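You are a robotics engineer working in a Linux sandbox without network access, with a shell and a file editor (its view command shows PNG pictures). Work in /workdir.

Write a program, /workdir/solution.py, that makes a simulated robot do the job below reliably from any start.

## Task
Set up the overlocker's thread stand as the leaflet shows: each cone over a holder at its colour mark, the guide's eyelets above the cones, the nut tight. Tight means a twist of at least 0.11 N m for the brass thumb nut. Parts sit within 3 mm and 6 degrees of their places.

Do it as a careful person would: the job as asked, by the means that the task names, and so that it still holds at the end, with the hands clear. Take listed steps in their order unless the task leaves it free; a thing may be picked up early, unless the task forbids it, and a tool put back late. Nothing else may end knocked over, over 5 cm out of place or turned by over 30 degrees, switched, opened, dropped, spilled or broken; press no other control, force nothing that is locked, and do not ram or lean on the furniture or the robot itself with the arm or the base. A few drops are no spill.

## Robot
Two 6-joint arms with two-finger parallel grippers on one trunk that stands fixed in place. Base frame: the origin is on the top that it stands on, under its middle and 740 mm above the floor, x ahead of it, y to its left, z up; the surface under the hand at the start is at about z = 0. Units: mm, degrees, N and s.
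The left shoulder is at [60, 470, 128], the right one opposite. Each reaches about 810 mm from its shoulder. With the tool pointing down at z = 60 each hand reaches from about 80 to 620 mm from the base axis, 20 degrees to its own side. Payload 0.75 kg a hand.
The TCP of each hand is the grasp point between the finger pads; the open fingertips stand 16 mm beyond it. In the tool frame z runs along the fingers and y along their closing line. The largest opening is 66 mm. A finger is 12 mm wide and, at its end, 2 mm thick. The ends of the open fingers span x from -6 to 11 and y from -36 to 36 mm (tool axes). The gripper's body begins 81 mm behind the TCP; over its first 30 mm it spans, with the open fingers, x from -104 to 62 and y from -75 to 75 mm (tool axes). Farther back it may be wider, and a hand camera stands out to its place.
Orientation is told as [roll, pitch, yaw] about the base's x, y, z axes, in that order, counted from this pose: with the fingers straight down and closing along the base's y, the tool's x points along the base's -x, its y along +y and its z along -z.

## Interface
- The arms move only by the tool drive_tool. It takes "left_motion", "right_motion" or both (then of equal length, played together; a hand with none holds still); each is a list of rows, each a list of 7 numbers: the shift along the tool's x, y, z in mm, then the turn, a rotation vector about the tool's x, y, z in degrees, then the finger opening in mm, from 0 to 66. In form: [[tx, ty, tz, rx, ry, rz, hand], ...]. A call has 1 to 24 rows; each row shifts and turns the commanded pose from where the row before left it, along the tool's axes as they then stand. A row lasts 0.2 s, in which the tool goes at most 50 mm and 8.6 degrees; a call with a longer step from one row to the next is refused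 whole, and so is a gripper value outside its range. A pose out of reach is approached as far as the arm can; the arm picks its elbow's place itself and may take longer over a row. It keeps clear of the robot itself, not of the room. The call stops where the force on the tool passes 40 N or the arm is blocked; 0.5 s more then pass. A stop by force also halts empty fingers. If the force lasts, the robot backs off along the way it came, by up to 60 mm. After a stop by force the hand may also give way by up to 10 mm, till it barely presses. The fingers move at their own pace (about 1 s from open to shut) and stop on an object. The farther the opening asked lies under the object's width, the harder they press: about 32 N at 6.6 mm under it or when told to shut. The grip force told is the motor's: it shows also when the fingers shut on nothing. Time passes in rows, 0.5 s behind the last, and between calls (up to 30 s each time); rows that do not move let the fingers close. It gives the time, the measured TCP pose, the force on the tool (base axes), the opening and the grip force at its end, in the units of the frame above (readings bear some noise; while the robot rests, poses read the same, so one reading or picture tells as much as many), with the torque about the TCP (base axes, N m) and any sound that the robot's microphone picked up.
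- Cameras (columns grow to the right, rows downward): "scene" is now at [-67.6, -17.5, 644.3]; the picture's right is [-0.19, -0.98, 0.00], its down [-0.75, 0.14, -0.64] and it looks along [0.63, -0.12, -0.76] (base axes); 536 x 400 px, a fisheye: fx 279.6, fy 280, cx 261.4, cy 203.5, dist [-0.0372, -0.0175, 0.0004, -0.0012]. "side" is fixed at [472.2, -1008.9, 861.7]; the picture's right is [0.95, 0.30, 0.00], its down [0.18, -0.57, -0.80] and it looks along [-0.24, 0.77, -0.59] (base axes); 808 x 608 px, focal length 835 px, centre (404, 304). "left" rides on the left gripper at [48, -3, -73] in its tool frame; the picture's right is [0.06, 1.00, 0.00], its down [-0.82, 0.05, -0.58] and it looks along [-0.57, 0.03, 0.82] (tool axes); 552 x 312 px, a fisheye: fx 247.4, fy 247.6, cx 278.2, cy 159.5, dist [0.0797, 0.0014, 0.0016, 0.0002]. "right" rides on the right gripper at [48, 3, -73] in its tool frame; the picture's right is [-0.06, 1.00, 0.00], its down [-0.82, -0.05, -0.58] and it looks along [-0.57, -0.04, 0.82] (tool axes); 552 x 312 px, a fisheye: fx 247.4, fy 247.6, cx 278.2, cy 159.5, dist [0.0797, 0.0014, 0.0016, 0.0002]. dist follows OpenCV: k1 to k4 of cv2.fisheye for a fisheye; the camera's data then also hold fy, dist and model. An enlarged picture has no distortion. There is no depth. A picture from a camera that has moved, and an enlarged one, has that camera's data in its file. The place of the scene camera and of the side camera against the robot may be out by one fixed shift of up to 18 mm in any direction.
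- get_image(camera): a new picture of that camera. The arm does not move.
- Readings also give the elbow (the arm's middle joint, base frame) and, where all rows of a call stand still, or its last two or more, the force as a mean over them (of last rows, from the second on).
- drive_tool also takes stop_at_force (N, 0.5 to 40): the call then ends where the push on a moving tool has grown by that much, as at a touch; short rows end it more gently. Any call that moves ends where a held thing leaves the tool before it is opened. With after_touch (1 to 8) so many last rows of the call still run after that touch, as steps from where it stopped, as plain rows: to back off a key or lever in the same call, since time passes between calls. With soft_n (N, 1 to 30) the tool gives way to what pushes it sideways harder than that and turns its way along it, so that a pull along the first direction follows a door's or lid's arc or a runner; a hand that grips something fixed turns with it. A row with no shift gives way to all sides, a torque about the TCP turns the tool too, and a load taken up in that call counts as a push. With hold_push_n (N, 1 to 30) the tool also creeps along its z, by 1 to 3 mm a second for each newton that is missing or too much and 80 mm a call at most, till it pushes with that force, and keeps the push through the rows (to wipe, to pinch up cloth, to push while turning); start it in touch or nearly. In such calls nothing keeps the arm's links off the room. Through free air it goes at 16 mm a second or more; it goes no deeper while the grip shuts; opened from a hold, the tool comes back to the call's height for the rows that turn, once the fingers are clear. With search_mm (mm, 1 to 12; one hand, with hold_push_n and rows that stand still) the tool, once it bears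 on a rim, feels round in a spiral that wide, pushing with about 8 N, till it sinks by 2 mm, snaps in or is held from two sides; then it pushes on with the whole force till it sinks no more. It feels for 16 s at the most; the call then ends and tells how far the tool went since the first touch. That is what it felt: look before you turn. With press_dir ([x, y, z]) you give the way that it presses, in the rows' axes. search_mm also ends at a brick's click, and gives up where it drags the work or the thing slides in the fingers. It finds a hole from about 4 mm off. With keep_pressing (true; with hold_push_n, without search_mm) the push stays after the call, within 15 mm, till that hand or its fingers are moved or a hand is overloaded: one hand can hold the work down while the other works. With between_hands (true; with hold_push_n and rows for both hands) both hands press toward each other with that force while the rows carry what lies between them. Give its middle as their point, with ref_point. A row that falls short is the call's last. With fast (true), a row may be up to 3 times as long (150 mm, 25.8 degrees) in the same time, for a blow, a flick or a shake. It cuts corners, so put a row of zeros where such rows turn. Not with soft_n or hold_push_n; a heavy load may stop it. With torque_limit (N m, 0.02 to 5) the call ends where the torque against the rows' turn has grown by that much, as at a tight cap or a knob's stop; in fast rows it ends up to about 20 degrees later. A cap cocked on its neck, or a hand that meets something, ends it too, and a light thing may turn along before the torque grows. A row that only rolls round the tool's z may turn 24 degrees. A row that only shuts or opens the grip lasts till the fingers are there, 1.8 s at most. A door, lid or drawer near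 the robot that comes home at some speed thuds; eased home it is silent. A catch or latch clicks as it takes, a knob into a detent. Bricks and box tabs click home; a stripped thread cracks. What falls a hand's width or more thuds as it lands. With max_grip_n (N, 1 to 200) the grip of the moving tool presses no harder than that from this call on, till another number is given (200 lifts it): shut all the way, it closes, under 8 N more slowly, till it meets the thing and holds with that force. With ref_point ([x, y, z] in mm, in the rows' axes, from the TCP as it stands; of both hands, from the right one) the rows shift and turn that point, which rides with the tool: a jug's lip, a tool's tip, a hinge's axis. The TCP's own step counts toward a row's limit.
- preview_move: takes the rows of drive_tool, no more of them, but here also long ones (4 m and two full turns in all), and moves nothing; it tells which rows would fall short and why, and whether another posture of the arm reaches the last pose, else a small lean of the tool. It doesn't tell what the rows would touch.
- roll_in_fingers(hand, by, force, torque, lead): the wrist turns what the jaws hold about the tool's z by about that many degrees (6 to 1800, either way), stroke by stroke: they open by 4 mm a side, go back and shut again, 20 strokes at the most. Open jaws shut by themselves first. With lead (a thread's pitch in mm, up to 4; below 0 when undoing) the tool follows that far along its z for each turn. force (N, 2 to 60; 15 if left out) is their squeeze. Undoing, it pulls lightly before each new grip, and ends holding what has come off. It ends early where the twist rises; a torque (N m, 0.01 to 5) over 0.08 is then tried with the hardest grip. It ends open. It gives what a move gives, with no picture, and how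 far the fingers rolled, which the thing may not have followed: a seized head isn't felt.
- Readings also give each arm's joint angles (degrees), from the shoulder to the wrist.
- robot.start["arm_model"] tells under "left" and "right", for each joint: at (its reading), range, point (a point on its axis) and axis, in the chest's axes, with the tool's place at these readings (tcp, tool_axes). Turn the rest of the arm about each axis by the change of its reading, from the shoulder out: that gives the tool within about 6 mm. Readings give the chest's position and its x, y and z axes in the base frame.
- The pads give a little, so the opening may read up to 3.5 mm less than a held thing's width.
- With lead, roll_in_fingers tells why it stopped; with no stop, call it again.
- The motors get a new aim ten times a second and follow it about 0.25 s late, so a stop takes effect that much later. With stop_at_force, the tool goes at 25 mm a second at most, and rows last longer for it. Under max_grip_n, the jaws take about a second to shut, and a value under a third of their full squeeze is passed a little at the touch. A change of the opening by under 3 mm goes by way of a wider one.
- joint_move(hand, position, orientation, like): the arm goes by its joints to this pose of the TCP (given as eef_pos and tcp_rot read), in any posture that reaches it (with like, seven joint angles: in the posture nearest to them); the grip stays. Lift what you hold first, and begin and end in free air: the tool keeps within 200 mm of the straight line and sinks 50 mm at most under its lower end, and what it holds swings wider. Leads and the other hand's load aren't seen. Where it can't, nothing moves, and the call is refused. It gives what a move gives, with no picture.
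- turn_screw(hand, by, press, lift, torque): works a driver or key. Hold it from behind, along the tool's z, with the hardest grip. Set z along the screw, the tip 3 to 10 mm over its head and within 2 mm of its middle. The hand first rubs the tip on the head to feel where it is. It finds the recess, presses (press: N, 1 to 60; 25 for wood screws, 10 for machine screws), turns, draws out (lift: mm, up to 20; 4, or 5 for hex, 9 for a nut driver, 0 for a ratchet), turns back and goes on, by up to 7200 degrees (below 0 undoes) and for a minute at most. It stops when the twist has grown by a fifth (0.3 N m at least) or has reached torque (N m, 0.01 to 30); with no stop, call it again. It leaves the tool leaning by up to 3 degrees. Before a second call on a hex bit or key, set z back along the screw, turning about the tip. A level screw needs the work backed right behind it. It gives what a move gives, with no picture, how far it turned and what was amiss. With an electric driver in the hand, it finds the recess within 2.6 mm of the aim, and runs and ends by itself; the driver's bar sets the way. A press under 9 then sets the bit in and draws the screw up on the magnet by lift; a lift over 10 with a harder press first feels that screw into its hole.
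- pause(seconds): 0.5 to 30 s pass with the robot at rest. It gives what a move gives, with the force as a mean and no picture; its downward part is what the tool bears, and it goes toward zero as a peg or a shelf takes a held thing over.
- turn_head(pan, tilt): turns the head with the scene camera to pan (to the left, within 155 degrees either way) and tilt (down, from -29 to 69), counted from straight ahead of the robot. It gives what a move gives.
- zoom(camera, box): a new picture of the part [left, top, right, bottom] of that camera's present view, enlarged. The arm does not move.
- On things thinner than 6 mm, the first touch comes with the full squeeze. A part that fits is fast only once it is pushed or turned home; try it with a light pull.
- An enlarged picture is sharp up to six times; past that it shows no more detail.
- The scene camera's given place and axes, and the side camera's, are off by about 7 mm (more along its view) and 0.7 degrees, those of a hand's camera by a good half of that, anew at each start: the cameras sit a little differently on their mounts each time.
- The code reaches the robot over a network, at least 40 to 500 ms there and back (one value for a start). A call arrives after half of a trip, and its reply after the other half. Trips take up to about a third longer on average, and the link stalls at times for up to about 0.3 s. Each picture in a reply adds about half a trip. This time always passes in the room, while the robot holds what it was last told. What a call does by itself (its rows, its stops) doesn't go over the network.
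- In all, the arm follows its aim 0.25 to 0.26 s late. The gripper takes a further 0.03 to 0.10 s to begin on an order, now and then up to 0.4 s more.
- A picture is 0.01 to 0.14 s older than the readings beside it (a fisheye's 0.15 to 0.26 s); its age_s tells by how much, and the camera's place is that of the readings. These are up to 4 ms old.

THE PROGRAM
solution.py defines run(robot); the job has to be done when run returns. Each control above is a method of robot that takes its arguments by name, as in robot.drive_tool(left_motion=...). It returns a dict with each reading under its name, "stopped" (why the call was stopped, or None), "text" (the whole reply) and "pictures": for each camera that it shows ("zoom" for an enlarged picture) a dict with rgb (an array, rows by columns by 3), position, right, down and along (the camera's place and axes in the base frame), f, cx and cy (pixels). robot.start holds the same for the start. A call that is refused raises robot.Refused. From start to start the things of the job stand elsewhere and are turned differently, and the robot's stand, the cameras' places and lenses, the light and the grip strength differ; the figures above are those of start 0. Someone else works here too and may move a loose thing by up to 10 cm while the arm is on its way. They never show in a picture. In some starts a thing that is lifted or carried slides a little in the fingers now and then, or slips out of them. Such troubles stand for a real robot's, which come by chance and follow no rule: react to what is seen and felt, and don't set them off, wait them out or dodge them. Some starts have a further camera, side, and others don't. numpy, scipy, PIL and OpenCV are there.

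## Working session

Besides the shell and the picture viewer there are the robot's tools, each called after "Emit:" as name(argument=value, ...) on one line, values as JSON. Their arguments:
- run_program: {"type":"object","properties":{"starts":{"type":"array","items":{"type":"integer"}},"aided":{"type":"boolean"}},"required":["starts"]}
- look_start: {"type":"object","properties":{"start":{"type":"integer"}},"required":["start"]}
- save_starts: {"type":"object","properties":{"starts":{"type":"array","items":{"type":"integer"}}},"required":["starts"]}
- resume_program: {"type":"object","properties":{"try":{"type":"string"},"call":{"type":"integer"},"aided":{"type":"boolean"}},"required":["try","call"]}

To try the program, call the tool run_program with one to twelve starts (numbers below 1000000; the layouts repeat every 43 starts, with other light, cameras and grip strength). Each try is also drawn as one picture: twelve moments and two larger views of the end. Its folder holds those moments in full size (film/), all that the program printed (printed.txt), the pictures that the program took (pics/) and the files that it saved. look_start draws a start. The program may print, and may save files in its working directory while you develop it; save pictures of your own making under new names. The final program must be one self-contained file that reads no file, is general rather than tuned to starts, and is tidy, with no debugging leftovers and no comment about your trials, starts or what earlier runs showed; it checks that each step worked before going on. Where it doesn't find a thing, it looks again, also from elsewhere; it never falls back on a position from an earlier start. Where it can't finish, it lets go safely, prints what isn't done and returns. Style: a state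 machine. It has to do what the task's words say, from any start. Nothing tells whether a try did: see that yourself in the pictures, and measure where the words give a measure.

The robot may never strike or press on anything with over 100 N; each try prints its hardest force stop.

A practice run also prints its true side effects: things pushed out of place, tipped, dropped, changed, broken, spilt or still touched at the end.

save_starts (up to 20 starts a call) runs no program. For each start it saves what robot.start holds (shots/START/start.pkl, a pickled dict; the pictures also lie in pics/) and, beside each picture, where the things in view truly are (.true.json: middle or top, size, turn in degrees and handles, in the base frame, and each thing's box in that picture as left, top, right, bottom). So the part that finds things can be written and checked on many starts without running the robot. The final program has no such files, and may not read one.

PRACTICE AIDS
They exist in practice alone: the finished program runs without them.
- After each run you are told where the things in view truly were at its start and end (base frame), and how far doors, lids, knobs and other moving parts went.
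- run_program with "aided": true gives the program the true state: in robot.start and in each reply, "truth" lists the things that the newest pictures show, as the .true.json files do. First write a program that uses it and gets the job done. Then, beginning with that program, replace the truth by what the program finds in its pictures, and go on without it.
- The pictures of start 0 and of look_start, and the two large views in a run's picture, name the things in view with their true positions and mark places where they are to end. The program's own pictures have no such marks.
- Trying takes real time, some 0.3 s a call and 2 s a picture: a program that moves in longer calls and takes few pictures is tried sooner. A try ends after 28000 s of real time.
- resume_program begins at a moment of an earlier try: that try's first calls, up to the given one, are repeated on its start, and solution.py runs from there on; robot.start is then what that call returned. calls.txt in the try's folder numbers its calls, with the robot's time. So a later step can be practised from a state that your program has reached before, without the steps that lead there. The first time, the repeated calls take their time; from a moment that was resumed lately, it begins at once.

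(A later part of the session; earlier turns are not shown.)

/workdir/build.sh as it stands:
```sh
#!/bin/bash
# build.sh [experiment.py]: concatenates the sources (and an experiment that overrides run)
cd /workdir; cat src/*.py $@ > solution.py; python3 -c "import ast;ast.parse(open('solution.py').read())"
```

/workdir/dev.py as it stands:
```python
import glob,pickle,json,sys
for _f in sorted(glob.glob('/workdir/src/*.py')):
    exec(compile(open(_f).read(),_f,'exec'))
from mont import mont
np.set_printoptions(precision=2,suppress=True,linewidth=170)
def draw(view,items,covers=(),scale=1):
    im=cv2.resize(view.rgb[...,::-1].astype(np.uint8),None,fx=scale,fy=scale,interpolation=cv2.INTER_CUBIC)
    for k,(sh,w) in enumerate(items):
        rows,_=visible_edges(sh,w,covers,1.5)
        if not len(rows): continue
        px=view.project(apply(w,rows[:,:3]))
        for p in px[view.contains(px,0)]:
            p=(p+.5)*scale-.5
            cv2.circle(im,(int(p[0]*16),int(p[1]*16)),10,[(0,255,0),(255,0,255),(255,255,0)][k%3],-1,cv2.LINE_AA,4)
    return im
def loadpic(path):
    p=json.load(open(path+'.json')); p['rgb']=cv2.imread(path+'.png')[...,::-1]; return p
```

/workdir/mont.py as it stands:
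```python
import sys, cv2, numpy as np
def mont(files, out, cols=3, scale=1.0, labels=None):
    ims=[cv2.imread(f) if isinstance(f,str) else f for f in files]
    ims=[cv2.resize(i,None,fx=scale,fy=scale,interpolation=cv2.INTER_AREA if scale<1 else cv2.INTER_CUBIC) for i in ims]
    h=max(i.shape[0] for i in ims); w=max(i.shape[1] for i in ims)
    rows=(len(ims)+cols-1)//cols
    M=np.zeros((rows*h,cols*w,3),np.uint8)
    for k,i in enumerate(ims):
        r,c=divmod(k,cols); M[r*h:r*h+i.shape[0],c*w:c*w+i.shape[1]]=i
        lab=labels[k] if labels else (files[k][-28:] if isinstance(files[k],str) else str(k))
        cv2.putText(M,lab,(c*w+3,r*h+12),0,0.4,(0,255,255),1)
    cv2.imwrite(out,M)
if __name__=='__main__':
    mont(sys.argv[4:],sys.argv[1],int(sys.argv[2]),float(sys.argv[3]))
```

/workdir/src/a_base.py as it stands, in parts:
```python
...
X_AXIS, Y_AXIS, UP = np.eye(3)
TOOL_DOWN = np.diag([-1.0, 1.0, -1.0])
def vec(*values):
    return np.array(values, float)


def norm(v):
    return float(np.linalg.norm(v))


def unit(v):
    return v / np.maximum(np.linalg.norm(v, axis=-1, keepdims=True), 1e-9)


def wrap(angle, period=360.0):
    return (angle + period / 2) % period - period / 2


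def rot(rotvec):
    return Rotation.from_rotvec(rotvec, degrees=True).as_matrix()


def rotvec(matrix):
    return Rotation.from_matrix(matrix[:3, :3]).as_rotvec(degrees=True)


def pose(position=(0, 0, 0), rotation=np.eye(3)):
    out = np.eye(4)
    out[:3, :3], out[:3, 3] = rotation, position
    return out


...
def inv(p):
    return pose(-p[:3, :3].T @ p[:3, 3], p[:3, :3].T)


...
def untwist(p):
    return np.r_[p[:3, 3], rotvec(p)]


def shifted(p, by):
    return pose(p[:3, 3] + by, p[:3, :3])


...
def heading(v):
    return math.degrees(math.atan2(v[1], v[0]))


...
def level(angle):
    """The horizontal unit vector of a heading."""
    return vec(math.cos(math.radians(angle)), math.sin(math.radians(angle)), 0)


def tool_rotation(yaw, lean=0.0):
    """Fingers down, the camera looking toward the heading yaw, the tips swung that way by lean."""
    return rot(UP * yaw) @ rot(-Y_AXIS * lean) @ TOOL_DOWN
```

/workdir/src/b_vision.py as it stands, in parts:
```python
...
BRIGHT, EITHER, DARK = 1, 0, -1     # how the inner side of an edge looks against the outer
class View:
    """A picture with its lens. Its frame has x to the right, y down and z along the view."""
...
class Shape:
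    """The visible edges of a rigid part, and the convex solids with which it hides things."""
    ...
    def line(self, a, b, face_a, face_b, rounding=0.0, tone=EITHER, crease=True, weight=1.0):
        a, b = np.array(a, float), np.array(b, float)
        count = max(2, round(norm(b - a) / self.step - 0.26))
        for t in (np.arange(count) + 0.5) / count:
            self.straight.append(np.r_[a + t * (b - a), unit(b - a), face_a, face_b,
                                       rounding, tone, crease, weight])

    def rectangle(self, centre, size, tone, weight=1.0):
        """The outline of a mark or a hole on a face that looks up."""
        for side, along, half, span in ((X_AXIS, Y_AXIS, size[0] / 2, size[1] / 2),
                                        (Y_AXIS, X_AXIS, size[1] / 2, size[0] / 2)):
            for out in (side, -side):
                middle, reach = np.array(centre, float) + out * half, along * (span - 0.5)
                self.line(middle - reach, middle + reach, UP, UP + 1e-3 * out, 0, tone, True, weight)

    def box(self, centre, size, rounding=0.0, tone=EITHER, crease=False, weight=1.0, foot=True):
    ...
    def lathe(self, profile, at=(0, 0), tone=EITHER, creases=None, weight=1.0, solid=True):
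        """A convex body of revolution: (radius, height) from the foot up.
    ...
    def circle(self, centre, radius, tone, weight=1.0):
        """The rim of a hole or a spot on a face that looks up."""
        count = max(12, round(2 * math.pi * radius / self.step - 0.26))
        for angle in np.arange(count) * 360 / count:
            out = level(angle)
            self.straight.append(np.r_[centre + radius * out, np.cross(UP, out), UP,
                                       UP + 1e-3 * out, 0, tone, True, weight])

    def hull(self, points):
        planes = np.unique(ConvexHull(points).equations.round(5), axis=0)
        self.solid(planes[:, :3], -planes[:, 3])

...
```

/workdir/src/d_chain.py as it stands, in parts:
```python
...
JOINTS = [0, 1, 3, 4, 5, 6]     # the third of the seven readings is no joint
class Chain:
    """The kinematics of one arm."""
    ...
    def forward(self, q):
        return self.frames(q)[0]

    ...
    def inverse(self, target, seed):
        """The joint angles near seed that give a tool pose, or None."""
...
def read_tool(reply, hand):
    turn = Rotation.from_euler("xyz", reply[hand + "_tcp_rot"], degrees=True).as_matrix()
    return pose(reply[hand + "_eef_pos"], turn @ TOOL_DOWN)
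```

View /workdir/v/a.png

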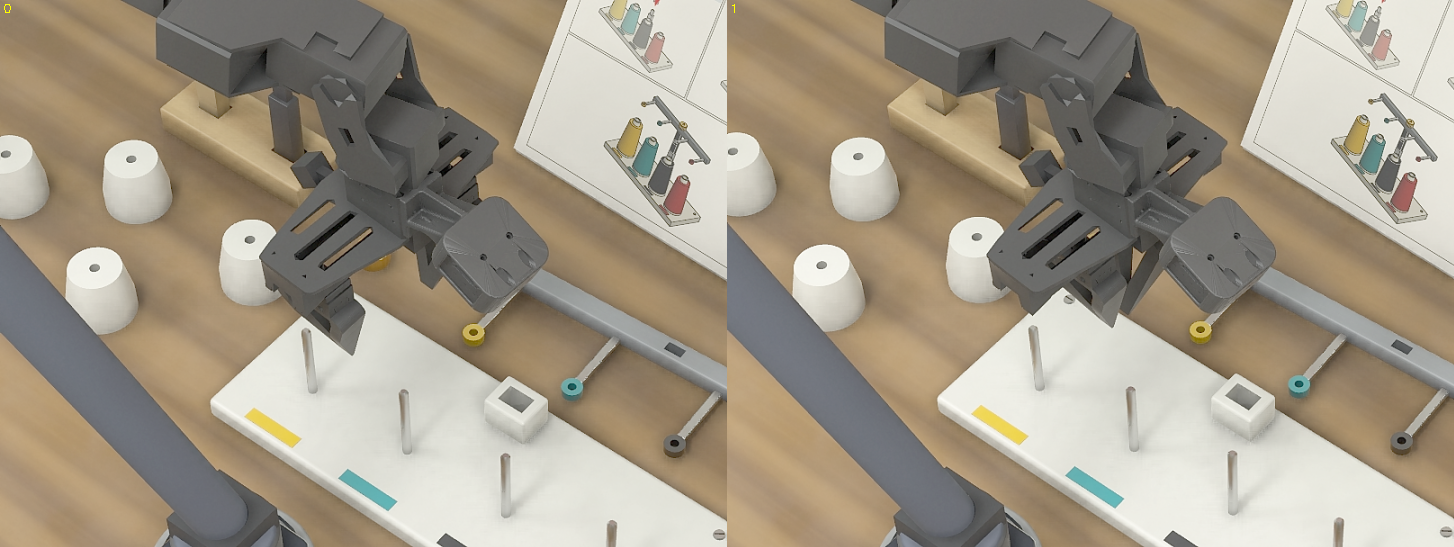

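View /workdir/v/b.png

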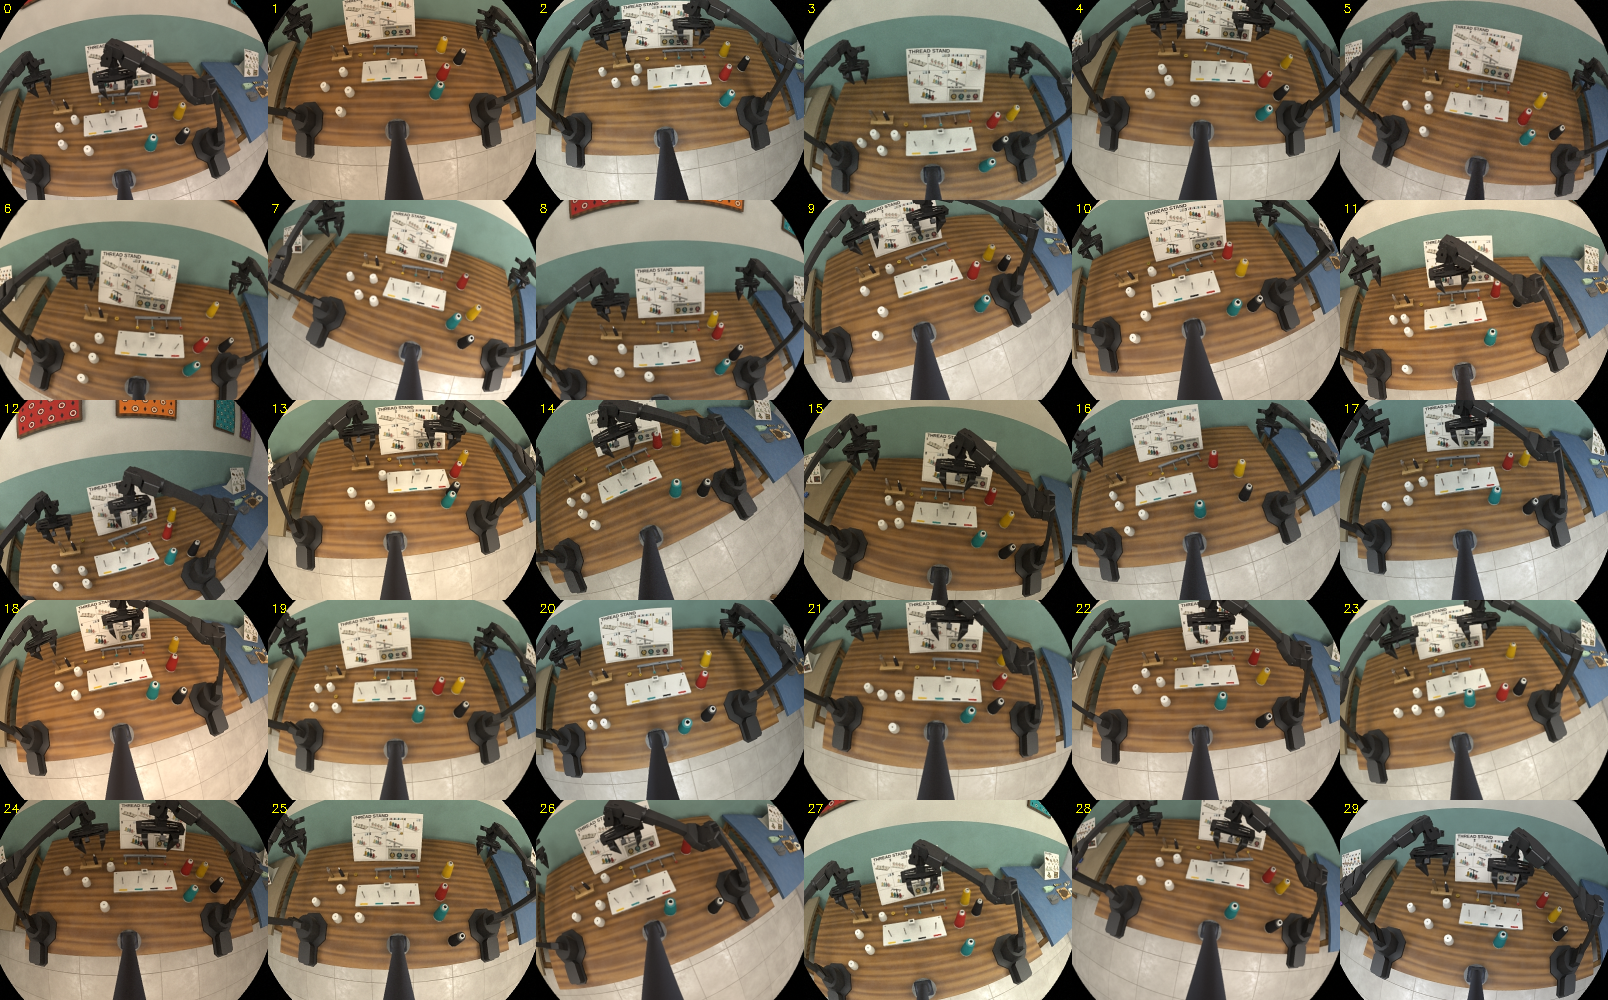

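```bash
cd /workdir && cat t6.py t9.py t10.py; python3 -c "
import pickle
print(pickle.load(open('PF2.pkl','rb'))); print(pickle.load(open('P1.pkl','rb')))
st=pickle.load(open('shots/3/start.pkl','rb')); print(st['text']); print({k:v for k,v in st['pictures']['left'].items() if k!='rgb'})
L=pickle.load(open('runs/006_start3/log.pkl','rb')); print({k:v for k,v in L[0]['z'].items() if k!='rgb'})
"
```

```text
from bundle import *
import time
L=pickle.load(open('runs/005_start3/log.pkl','rb'))
L2=pickle.load(open('runs/006_start3/log.pkl','rb'))
P=dict(PP,T=16,mz=16.3,sz=16.3,kh=38,ph=75,sy=151,Lx=123,Ly=329); W=upright(205,-50); sh=mk_plate(P); G=[]
t=time.time()
for l in L[9:]+[l for l in L2 if l['n'] in('sock','fing') and l['d'][l['h']+'_opening']>40]:
    h=l.get('h',l['n']); vs=[View(p) for p in (l.get('im'),l['z']) if p]
    cov=[(fing_cover(l['d'][h+'_opening']),TOOL3[h])]; w=inv(vs[0].pose)@W
    f=fix_plate(sh,vs,w,cov)
    C=W@inv(f.pose); 
    print(h,f'{f.support:.2f} {f.count} {f.spread:.2f}',C[:3,3]-vs[0].pose[:3,3],rotvec(C[:3,:3]@vs[0].pose[:3,:3].T),np.sqrt(np.diag(np.linalg.inv(f.information)))[3:],l['d'][h+'_joint angles'])
    if f.support>.5: G.append(dict(views=vs,pose=f.pose,covers=cov,h=h,l=l))
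print(time.time()-t)
pickle.dump(G,open('G1.pkl','wb'))
from bundle import *
P,G=pickle.load(open('G2.pkl','rb'))
st=pickle.load(open('shots/3/start.pkl','rb')); W=upright(205,-50)
J=[0,1,3,4,5,6]
def fk(m,q,frames=False):
    F=pose([0,0,128]);A=[]
    for k,i in enumerate(J):
        A.append((apply(F,m['point'][i]),F[:3,:3]@unit(np.array(m['axis'][i]))))
        F=F@turned(np.eye(4),unit(np.array(m['axis'][i]))*(q[k]-m['at'][i]),np.array(m['point'][i]))
    F=F@pose(m['tcp'],Rotation.from_matrix(np.array(m['tool_axes']).T).as_matrix())
    return (F,A) if frames else F
for h in('left','right'):
    m=st['arm_model'][h]; D=[]
    gs=[g for g in G if g['h']==h]
    told=[]
    for g in gs:
        d=g['l']['d']; T=pose(d[h+'_eef_pos'],rpy2R(d[h+'_tcp_rot'])); told.append(untwist(inv(MOUNT[h])@inv(T)@g['views'][0].pose))
    M=MOUNT[h]@twist(np.median(told,0))
    for g in gs:
        d=g['l']['d']; q0=np.array(d[h+'_joint angles'])[J]; T=pose(d[h+"_eef_pos"],rpy2R(d[h+"_tcp_rot"]))
        q=least_squares(lambda q:np.r_[untwist(inv(T)@fk(m,q))*[1,1,1,2,2,2],(q-q0)*.5],q0).x
        F,A=fk(m,q,True)
        lever=lambda j,p:np.cross(p-A[j][0],-UP)@A[j][1]/300
        c=apply(F,[-15,0,-100])
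        tq=np.array([[lever(1,A[2][0]),lever(1,A[4][0]),lever(2,A[4][0]),lever(3,c)*3,lever(4,c)*3,lever(5,c)*3,lever(1,c)-lever(1,A[4][0]),lever(2,c)-lever(2,A[4][0])]])[0]
        Wr=np.r_[d[h+'_ft_force'],d[h+'_torque']]; tau=np.array([np.cross(F[:3,3]-p,Wr[:3])@a/1000+Wr[3:]@a for p,a in A])
        D.append((q,tq,g,tau))
    def res(x,mode,full=False):
        R=[]
        for q,tq,g,tau in D:
            dq=x[:6].copy()
            if mode>=1: dq+=np.r_[0,x[12]*tq[0]+x[13]*tq[1],x[14]*tq[2],x[15]*tq[3],x[16]*tq[4],x[17]*tq[5]]
            if mode>=2: dq+=x[18:24]*tau
            C=fk(m,q+dq)@M@twist(x[6:12]); e=untwist(inv(g['pose'])@inv(C)@W@upright(*x[24:28]))
            if full:
                Ct=W@upright(*x[24:28])@inv(g['pose']); Tt=Ct@TOOL3[h]; Tm=C@TOOL3[h]
                R.append(np.r_[Tt[:3,3]-Tm[:3,3],rotvec(Tt[:3,:3]@Tm[:3,:3].T)])
            else:
                cov=np.linalg.inv(g['fit'].information)*.5+np.diag([.3,.3,.3,.05,.05,.05])**2
                R.append(np.linalg.cholesky(np.linalg.inv(cov)).T@e)
        return np.array(R) if full else np.r_[np.concatenate(R),x[:6]/3,x[6:9]/4,x[9:12]/.4,x[12:24]/2,x[24:]/[.5,.5,.5,.1]]
    for mode in (0,2):
        s=least_squares(res,np.zeros(28),args=(mode,),loss='soft_l1'); x=s.x; R=res(x,mode,True)
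        print(h,mode,round(s.cost),'off',x[:6],'mnt',x[6:12],'\n   sag',x[12:18],'tau',x[18:24],x[24:],'rms',R.std(0))
    print('mount by fingers',untwist(inv(M)@inv(TOOL3[h])))
    
from bundle import *
P,G=pickle.load(open('G2.pkl','rb'))
P.update(T=16,mz=16.1,r=3,Lx=124,Ly=330,cx=-42,sz=16,px=-60)
Pq=bundle(mk_plate,P,'cx Lx Ly mx mw ml pr ph pt sx sy sz sr kh kx ky kr hx hy mz'.split(),[g for g in G if g['views'][-1].dist is None],iters=4)
for g in G: g['views']=g['views'][-1:]
Pq=bundle(mk_plate,P,'cx Lx Ly mx mw ml pr ph pt sx sy sz sr kh kx ky kr hx hy mz'.split(),[g for g in G if g['views'][-1].dist is None],iters=4)
Pq=bundle(mk_plate,P,'cx Lx Ly mx mw ml pr ph pt sx sy sz sr kh kx ky kr hx hy mz'.split(),[g for g in G if g['views'][-1].dist is not None],iters=4)
{'x1': np.float64(7.8340669101967535), 'x2': np.float64(-2.0026989195406535), 'z1': np.float64(15.958629400802156), 'z2': np.float64(15.987393325252917), 'y1': np.float64(3.7114131518318687), 'x3': np.float64(-16.535403096752006), 'y3': np.float64(4.117758278407162), 'x4': np.float64(13.243465865389688), 'y4': np.float64(14.087048386730869), 'y0': np.float64(-0.0835294433852618), 'y2': np.float64(0.08045604928090598)}
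{'cx': np.float64(-42.2507150377451), 'T': np.float64(15.922535488216438), 'Lx': np.float64(122.79636517302002), 'Ly': np.float64(328.59170065693104), 'r': np.float64(1.3487797552127823), 'pitch': np.float64(78.05532323159431), 'mx': np.float64(-97.99108846422588), 'mz': np.float64(16.4159242932212), 'mw': np.float64(9.176703502054572), 'ml': np.float64(40.160468979523216), 'pr': np.float64(2.932639997830144), 'ph': np.float64(75.36021310008594), 'pc': 2, 'pt': np.float64(2.1379846257422326), 'px': np.float64(-59.90691717880561), 'sx': np.float64(7.728633115860856), 'sy': np.float64(150.8130191387598), 'sz': np.float64(15.32995532101948), 'sr': np.float64(3.870262467271659), 'kh': np.float64(38.375991999953705), 'kx': np.float64(26.326139627933205), 'ky': np.float64(32.07815714219988), 'kr': np.float64(2.3323140317540023), 'hx': np.float64(12.832375732077407), 'hy': np.float64(18.847260373760154)}
time: 0.0
left_eef_pos: [361.5, 309.8, 244.3]
left_tcp_rot: [0.3, 0.4, 0.0]
left_ft_force: [-0.3, -0.3, 0.6]
left_torque: [-0.06, -0.03, 0.0]
left_opening: 66.0
left_finger_force: 0.1
left_joint angles: [28.1, -3.1, 0.0, 90.5, -0.1, 93.0, 28.0]
left_elbow: [98.1, 450.0, 430.9]
right_eef_pos: [396.0, -469.5, 204.8]
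right_tcp_rot: [-0.1, 0.5, 0.0]
right_ft_force: [-0.5, -1.2, -0.7]
right_torque: [-0.04, 0.04, 0.0]
right_opening: 66.0
right_finger_force: 0.1
right_joint angles: [0.1, -3.9, 0.0, 99.0, -0.1, 85.4, 0.1]
right_elbow: [98.8, -470.0, 431.0]
chest position: [-0.1, 0.1, 127.9]
chest axes: [[1.0, 0.0, 0.0], [0.0, 1.0, 0.0], [0.0, 0.0, 1.0]]
head pan, tilt: [-3.6, 53.3]
{'position': array([314.6, 305.2, 317.6]), 'right': array([-0.0587,  0.9982,  0.0053]), 'down': array([0.8202, 0.0453, 0.5703]), 'along': array([ 0.5691,  0.0379, -0.8214]), 'f': 247.4, 'cx': 278.2, 'cy': 159.5, 'fy': 247.6, 'dist': array([0.0797, 0.0014, 0.0016, 0.0002]), 'model': 'fisheye', 'age_s': 0.188}
{'position': array([157.4,  59.8, 202.7]), 'right': array([0.9977, 0.0671, 0.0122]), 'down': array([ 0.0481, -0.8192,  0.5714]), 'along': array([ 0.0484, -0.5695, -0.8205]), 'f': 499.7, 'cx': 271.1, 'cy': 274.5, 'age_s': 0.191}
```

```bash
cd /workdir && cat > src/c_parts.py <<'E'
# --------------------------------------------------------------------------------- the parts
# The stand's frame lies on the table under the socket, x away from the robot and y to its left.
# A part's frame lies under its middle and is turned like the stand's once the part is in place.

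PLATE_TOP, SOCKET_TOP, PIN_TOP = 16.0, 38.0, 76.0
PIN_X, MARK_X, PIN_YS = -60.0, -98.0, (117.0, 39.0, -39.0, -117.0)
RACK_TOP, RACK_FLOOR, RACK_HOLE_Y = 24.0, 4.0, 35.0
LOWER_SHOULDER, LOWER_TOP = 92.0, 110.0
UPPER_SHOULDER, UPPER_TENON, UPPER_TOP = 70.0, 83.0, 99.0
GUIDE_TOP, NUT_TOP, HOLDER_TOP, CONE_TOP = 14.0, 12.0, 40.0, 110.0


def plate_shape():
    shape = Shape(2.5)
    shape.box((-42.6, 0, PLATE_TOP / 2), (124.5, 329.3, PLATE_TOP), 3, BRIGHT)
    for y in PIN_YS:
        shape.rectangle((MARK_X, y, PLATE_TOP + 0.3), (9, 40), DARK)
        shape.lathe([(3, PLATE_TOP), (3, PIN_TOP - 2), (2.1, PIN_TOP)], (PIN_X, y), DARK, weight=0.5)
    for y in (150, -150):
        shape.circle(vec(7, y, PLATE_TOP + 0.3), 3.7, DARK)
    shape.box((0, 0, (SOCKET_TOP + PLATE_TOP) / 2), (26, 31.7, SOCKET_TOP - PLATE_TOP), 2,
              weight=0.3, foot=False)
    shape.rectangle((0, 0, SOCKET_TOP), (12.7, 18.7), DARK)
    return shape


def rack_shape():
    shape = Shape(2)
    shape.box((0, 0, RACK_TOP / 2), (48, 130, RACK_TOP), 2, BRIGHT)
    return shape


def holder_shape():
    shape = Shape(1.5)
    shape.lathe([(23, 0), (23, 14), (18, HOLDER_TOP)], creases={2: BRIGHT})
    shape.circle(vec(0, 0, HOLDER_TOP), 3.5, DARK)
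    return shape


def cone_shape():
    shape = Shape(2)
    shape.lathe([(27.5, 0), (27.5, 4.5)])
    shape.lathe([(27.9, 4.5), (20, 97.5)], creases={1: EITHER})
    shape.lathe([(11.5, 97.5), (10, CONE_TOP)], creases={1: BRIGHT})
    shape.circle(vec(0, 0, CONE_TOP), 7, DARK)
    return shape


def lower_shape():
    shape = Shape(1)
    shape.box((0, 0, LOWER_SHOULDER / 2), (12, 18, LOWER_SHOULDER), crease=True)
    shape.box((0, 0, (LOWER_SHOULDER + LOWER_TOP) / 2), (6, 12, LOWER_TOP - LOWER_SHOULDER),
              crease=True, foot=False)
    return shape


def upper_shape():
    shape = Shape(1)
    shape.box((0, 0, UPPER_SHOULDER / 2), (12, 18, UPPER_SHOULDER), crease=True)
    shape.box((0, 0, (UPPER_SHOULDER + UPPER_TENON) / 2), (6, 12, UPPER_TENON - UPPER_SHOULDER),
              crease=True, foot=False)
    shape.lathe([(2.5, UPPER_TENON), (2.5, UPPER_TOP - 1), (1.8, UPPER_TOP)])
    return shape


def guide_shape():
    shape = Shape(2)
    shape.box((0, 0, GUIDE_TOP / 2), (16, 260, GUIDE_TOP), 2)
    shape.rectangle((0, 0, GUIDE_TOP), (6.7, 12.7), DARK)
    for y in PIN_YS:
        shape.lathe([(7, 3), (7, 9)], (PIN_X, y), creases={1: EITHER})
        shape.circle(vec(PIN_X, y, 9), 2.8, EITHER)
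        shape.box((-30.5, y, 5.3), (44, 5, 4.7))
    return shape


def nut_shape():
    shape = Shape(1)
    shape.lathe([(11.8, 0), (11.8, NUT_TOP - 1), (11, NUT_TOP)], creases={2: EITHER})
    shape.circle(vec(0, 0, NUT_TOP), 2.75, DARK)
    return shape


def finger_outline(opening):
    """The edges of the fingertips that the hand's own camera sees, in the tool's frame."""
    shape, face = Shape(1.5), unit(vec(48, 0, -80))
    for side in (1, -1):
        for a, b, out in (((7.13, -0.08, 15.96), (-1.5, -0.08, 15.99), (0, -1, 0)),
                          ((-2.0, 0.08, 15.49), (-16.54, 4.12, -25), (-1, -1, 0)),
                          ((7.83, 3.71, 15.66), (13.24, 14.09, -10), (1, 0, 1))):
            a, b = (vec(x, side * (opening / 2 + y), z) for x, y, z in (a, b))
            shape.line(a, b, face, face + 1e-3 * vec(*out) * (1, side, 1), 0, DARK)
    return shape


def finger_solids(opening):
    """What the fingers hide from the hand's own camera."""
    shape = Shape()
    tip = [(x, y, 16) for x in (-2, 8) for y in (0, 3.7)]
    tip += [(-16.5, 4.1, -25), (13.3, 14.1, -10), (13, 3, -10)]
    tip += [(x, y, -60) for x in (-28, 23) for y in (7, 34)]
    for side in (1, -1):
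        for corners in (tip, itertools.product((-20, 19), (6, 50), (-24, -70))):
            shape.hull([(x, side * (opening / 2 + y), z) for x, y, z in corners])
    return shape


E
cat > src/e_arm.py <<'E'
class Trouble(Exception):
    """A step did not work out; the state that meets it tries again or gives up."""


OPEN = 66.0
ROW_MM, ROW_DEGREES, CALL_ROWS = 32.0, 7.0, 24


class Arm:
    """One arm with its camera. It takes true poses in the table's frame.

    The joints' zero points, the camera's mount and the arm's foot are calibrated against what
    the camera sees of the fingers and of the stand."""

    def __init__(self, robot, hand):
        self.robot, self.hand = robot, hand
        start = robot.start
        self.chain = Chain(start["arm_model"][hand], pose(start["chest position"]))
        self.read(start)
        self.told_mount = inv(read_tool(start, hand)) @ View(start["pictures"][hand]).pose
        self.mount, self.offsets, self.foot = self.told_mount, np.zeros(6), np.zeros(3)
        self.finger_fits, self.sightings = [], []
        self.aim, self.aim_opening = self.q - self.sag(self.q), OPEN

    def read(self, reply):
        told = np.array(reply[self.hand + "_joint angles"], float)[JOINTS]
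        q = self.chain.inverse(read_tool(reply, self.hand), told)
        self.q = told if q is None else q
        self.opening = reply[self.hand + "_opening"]
        self.force = vec(*reply[self.hand + "_ft_force"])
        self.torque = vec(*reply[self.hand + "_torque"])
        self.reply = reply
        return reply

    def tool_at(self, q):
        return shifted(self.chain.forward(q + self.offsets), self.foot)

    @property
    def tool(self):
        return self.tool_at(self.q)

    def solve(self, tool, seed=None):
        """The joint readings that put the tool at a true pose, or None."""
        if seed is None:
            bearing = heading(tool[:3, 3] - self.chain.shoulder)
            seed = vec(-bearing, 10, 70, 0, 80, wrap(heading(-tool[:3, 0]) - bearing))
        q = self.chain.inverse(shifted(tool, -self.foot), seed + self.offsets)
        return None if q is None else q - self.offsets

    def band(self, q):
        """Middle and half width of the range in which friction holds each joint off its aim."""
        reach = norm((self.chain.forward(q)[:3, 3] - self.chain.shoulder)[:2])
        share = np.clip((reach - 250) / 350, 0, 1)
        return (vec(0, 0.6 + 0.55 * share, 0.43, 0, 0, 0),
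                vec(0.12, 0.55 + 0.3 * share, 0.4, 0.06, 0.15, 0.06))

    def sag(self, q):
        return self.band(q)[0]

    def drive(self, aims, opening=None, **options):
        """Plays one row for each set of aimed joint angles."""
        self.aim_opening = self.aim_opening if opening is None else opening
        for first in range(0, len(aims), CALL_ROWS):
            poses = [self.chain.forward(q) for q in [self.aim, *aims[first:first + CALL_ROWS]]]
            rows = [[*untwist(inv(a) @ b).tolist(), float(self.aim_opening)]
                    for a, b in zip(poses, poses[1:])]
            reply = self.read(self.robot.drive_tool(**{self.hand + "_motion": rows}, **options))
            self.aim = aims[first + len(rows) - 1]
            if reply["stopped"]:
                self.aim = self.q - self.sag(self.q)
                return reply["stopped"]
        return None

    def aims_for(self, path):
        """Aims that lead the tool through true poses, each joint's friction allowed for."""
        aims, q, lag = [], self.q, self.q - self.aim
        for tool in path:
            ahead = self.solve(tool, q)
            if ahead is None:
                raise Trouble(f"the {self.hand} arm cannot reach {tool[:3, 3].round()}")
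            middle, half = self.band(ahead)
            lag = np.clip(lag - 12 * (ahead - q), middle - half, middle + half)
            aims.append(ahead - lag)
            q = ahead
        return aims

    def paced(self, aims):
        """The same aims, with more between those that lie too far apart for one row."""
        out = [self.aim]
        for aim in aims:
            step = untwist(inv(self.chain.forward(out[-1])) @ self.chain.forward(aim))
            count = math.ceil(max(norm(step[:3]) / 46, norm(step[3:]) / 8, 1e-6))
            out += list(np.linspace(out[-1], aim, count + 1)[1:])
        return out[1:]

    def follow(self, path, opening=None, rest=1, **options):
        aims = self.paced(self.aims_for(path))
        return self.drive(aims + aims[-1:] * rest, opening, **options)

    def between(self, a, b, share):
        """A pose on the way from a to b that swings round the shoulder."""
        ends = []
        for tool in (a, b):
            out = tool[:3, 3] - self.chain.shoulder
            own = rot(-UP * heading(out)) @ tool[:3, :3]
            yaw = heading(np.cross(own[:, 1], UP))
            ends.append(np.r_[norm(out[:2]), heading(out), tool[2, 3], yaw,
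                              rotvec(rot(-UP * yaw) @ own @ TOOL_DOWN)])
        radius, bearing, height, yaw, *lean = ends[0] + share * (ends[1] - ends[0])
        place = self.chain.shoulder * (1, 1, 0) + radius * level(bearing) + height * UP
        return pose(place, rot(UP * (bearing + yaw)) @ rot(lean) @ TOOL_DOWN)

    def route(self, corners, pace=1.0):
        """Poses, one a row, through the corners; it starts and ends gently."""
        path = []
        for a, b in zip(corners, corners[1:]):
            middle = self.between(a, b, 0.5)
            steps = [untwist(inv(p) @ q) for p, q in ((a, middle), (middle, b))]
            rows = sum(max(norm(s[:3]) / ROW_MM, norm(s[3:]) / ROW_DEGREES) for s in steps) / pace
            speeds = np.minimum(1, 0.34 * (1 + np.arange(math.ceil(rows) + 2)))
            speeds = np.minimum(speeds, speeds[::-1])
            path += [self.between(a, b, share) for share in np.cumsum(speeds) / speeds.sum()]
        return path

    def move(self, *corners, opening=None, pace=1.0, **options):
        return self.follow(self.route([self.tool, *corners], pace), opening, **options)

    def sync(self, tool):
        """A short move by the joints, after which the aim is known again."""
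        self.aim = self.solve(tool, self.q) - self.sag(self.q)
        told = self.chain.forward(self.aim)
        angles = Rotation.from_matrix(told[:3, :3] @ TOOL_DOWN).as_euler("xyz", degrees=True)
        self.read(self.robot.joint_move(hand=self.hand, position=told[:3, 3].tolist(),
                                        orientation=angles.tolist()))

    def parking(self):
        bearing = math.copysign(50, self.chain.shoulder[1])
        place = self.chain.shoulder * (1, 1, 0) + 260 * level(bearing) + 250 * UP
        return pose(place, tool_rotation(bearing))


E
cat > x/map1.py <<'E'
import pickle
def run(robot):
    np.set_printoptions(precision=2,suppress=True,linewidth=170)
    arms={h:Arm(robot,h) for h in ('left','right')}; L={'fing':[], 'start':{k:v for k,v in robot.start.items() if k!='pictures'}}
    for h,a in arms.items():
        print(h,a.q,a.solve(a.tool))
        a.sync(shifted(a.tool,UP*20)); a.move(a.parking()); print(a.reply['time'],a.q-a.aim,untwist(inv(a.parking())@a.tool),a.reply['stopped'])
        for g in (66,20):
            a.drive([a.aim]*2,g)
            L['fing'].append(dict(h=h,g=a.opening,told=a.told_mount,z=robot.zoom(camera=h,box=[160,40,400,280])['pictures']['zoom']))
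    robot.turn_head(pan=0,tilt=62)
    L['raw']=robot.get_image(camera='scene')['pictures']['scene']
    L['tiles']=[robot.zoom(camera='scene',box=[u,v,u+170,v+170])['pictures']['zoom'] for v in (70,190) for u in (26,176,326)]
    pickle.dump(L,open('log.pkl','wb'))
E
./build.sh x/map1.py; python3 -c "
from dev import *
st=pickle.load(open('shots/3/start.pkl','rb')); print(st['arm_model']['left'])"
```

```text
{'at': [28.07, -3.06, 0.0, 90.54, -0.09, 93.05, 27.97], 'range': [[-175.0, 175.0], [-104.0, 70.0], [0.0, 0.0], [2.0, 178.0], [-175.0, 175.0], [-105.0, 126.0], [-175.0, 175.0]], 'point': [[60.0, 470.0, -48.0], [60.0, 470.0, 0.0], [60.0, 470.0, 0.0], [98.4, 449.5, 302.8], [274.7, 355.5, 311.6], [362.8, 308.5, 315.9], [362.0, 309.1, 211.2]], 'axis': [[0.0, 0.0, -1.0], [0.4706, 0.8824, 0.0], [0.0, 0.0, 0.0], [0.4706, 0.8824, 0.0], [-0.8815, 0.4701, -0.0438], [0.4705, 0.8824, 0.0015], [0.0075, -0.0057, 1.0]], 'slides': [False, False, False, False, False, False, False], 'tcp': [361.4, 309.7, 116.2], 'tool_axes': [[-1.0, 0.0008, 0.0067], [0.0009, 1.0, 0.0057], [-0.0067, 0.0057, -1.0]]}
```

Emit:
run_program(starts=[0], aided=true)

```text
start 0: the program ran to its end; ended at 23 s after 21 calls; force stops 0; side effects: none; picture: runs/009_start0/film.png
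truly, at the start (base frame, mm): white cone holder middle [166.0, 143.0, 20.0], turned 92.0 degrees; white cone holder middle [210.0, 284.0, 20.0], turned -92.0 degrees; white cone holder middle [354.0, 215.0, 20.0], turned -85.0 degrees; white cone holder middle [317.0, 311.0, 20.0], turned 98.0 degrees; yellow thread cone middle [282.0, -354.0, 55.0], turned 110.0 degrees; teal thread cone middle [144.0, -153.0, 55.0], turned 39.0 degrees; black thread cone middle [141.0, -313.0, 55.0], turned -139.0 degrees; red thread cone middle [386.0, -236.0, 55.0], turned -101.0 degrees; silver lower mast middle [440.0, 335.0, 59.0], turned -90.0 degrees; black upper mast middle [440.0, 265.0, 53.0], turned -90.0 degrees; grey thread guide middle [468.0, -51.0, 7.0], turned -95.0 degrees; brass thumb nut middle [391.0, 53.0, 6.0], turned -176.0 degrees; leaflet middle [640.0, -93.0, 133.0], turned -91.0 degrees
truly, at the end (base frame, mm): white cone holder middle [166.0, 143.0, 20.0], turned 92.0 degrees; white cone holder middle [210.0, 284.0, 20.0], turned -92.0 degrees; white cone holder middle [354.0, 215.0, 20.0], turned -85.0 degrees; white cone holder middle [317.0, 311.0, 20.0], turned 98.0 degrees; yellow thread cone middle [282.0, -354.0, 55.0], turned 110.0 degrees; teal thread cone middle [144.0, -153.0, 55.0], turned 39.0 degrees; black thread cone middle [141.0, -313.0, 55.0], turned -139.0 degrees; red thread cone middle [386.0, -236.0, 55.0], turned -101.0 degrees; silver lower mast middle [440.0, 335.0, 59.0], turned -90.0 degrees; black upper mast middle [440.0, 265.0, 53.0], turned -90.0 degrees; grey thread guide middle [468.0, -51.0, 7.0], turned -95.0 degrees; brass thumb nut middle [391.0, 53.0, 6.0], turned -176.0 degrees
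left [28.19 -1.94 89.31 -0.1  93.3  28.13] [28.19 -1.94 89.31 -0.1  93.3  28.13]
4.8 [ 0.15  1.09  0.22 -0.06 -0.15 -0.01] [-0.28 -0.13  0.6   0.   -0.2   0.1 ] None
right [ 62.71  35.03  35.19   0.08 110.6   62.59] [ 62.71  35.03  35.19   0.08 110.6   62.59]
16.1 [ 0.59  1.32 -0.19 -0.26  0.23  0.61] [ 0.33  1.42 -0.5   0.2   0.3   0.1 ] None
```

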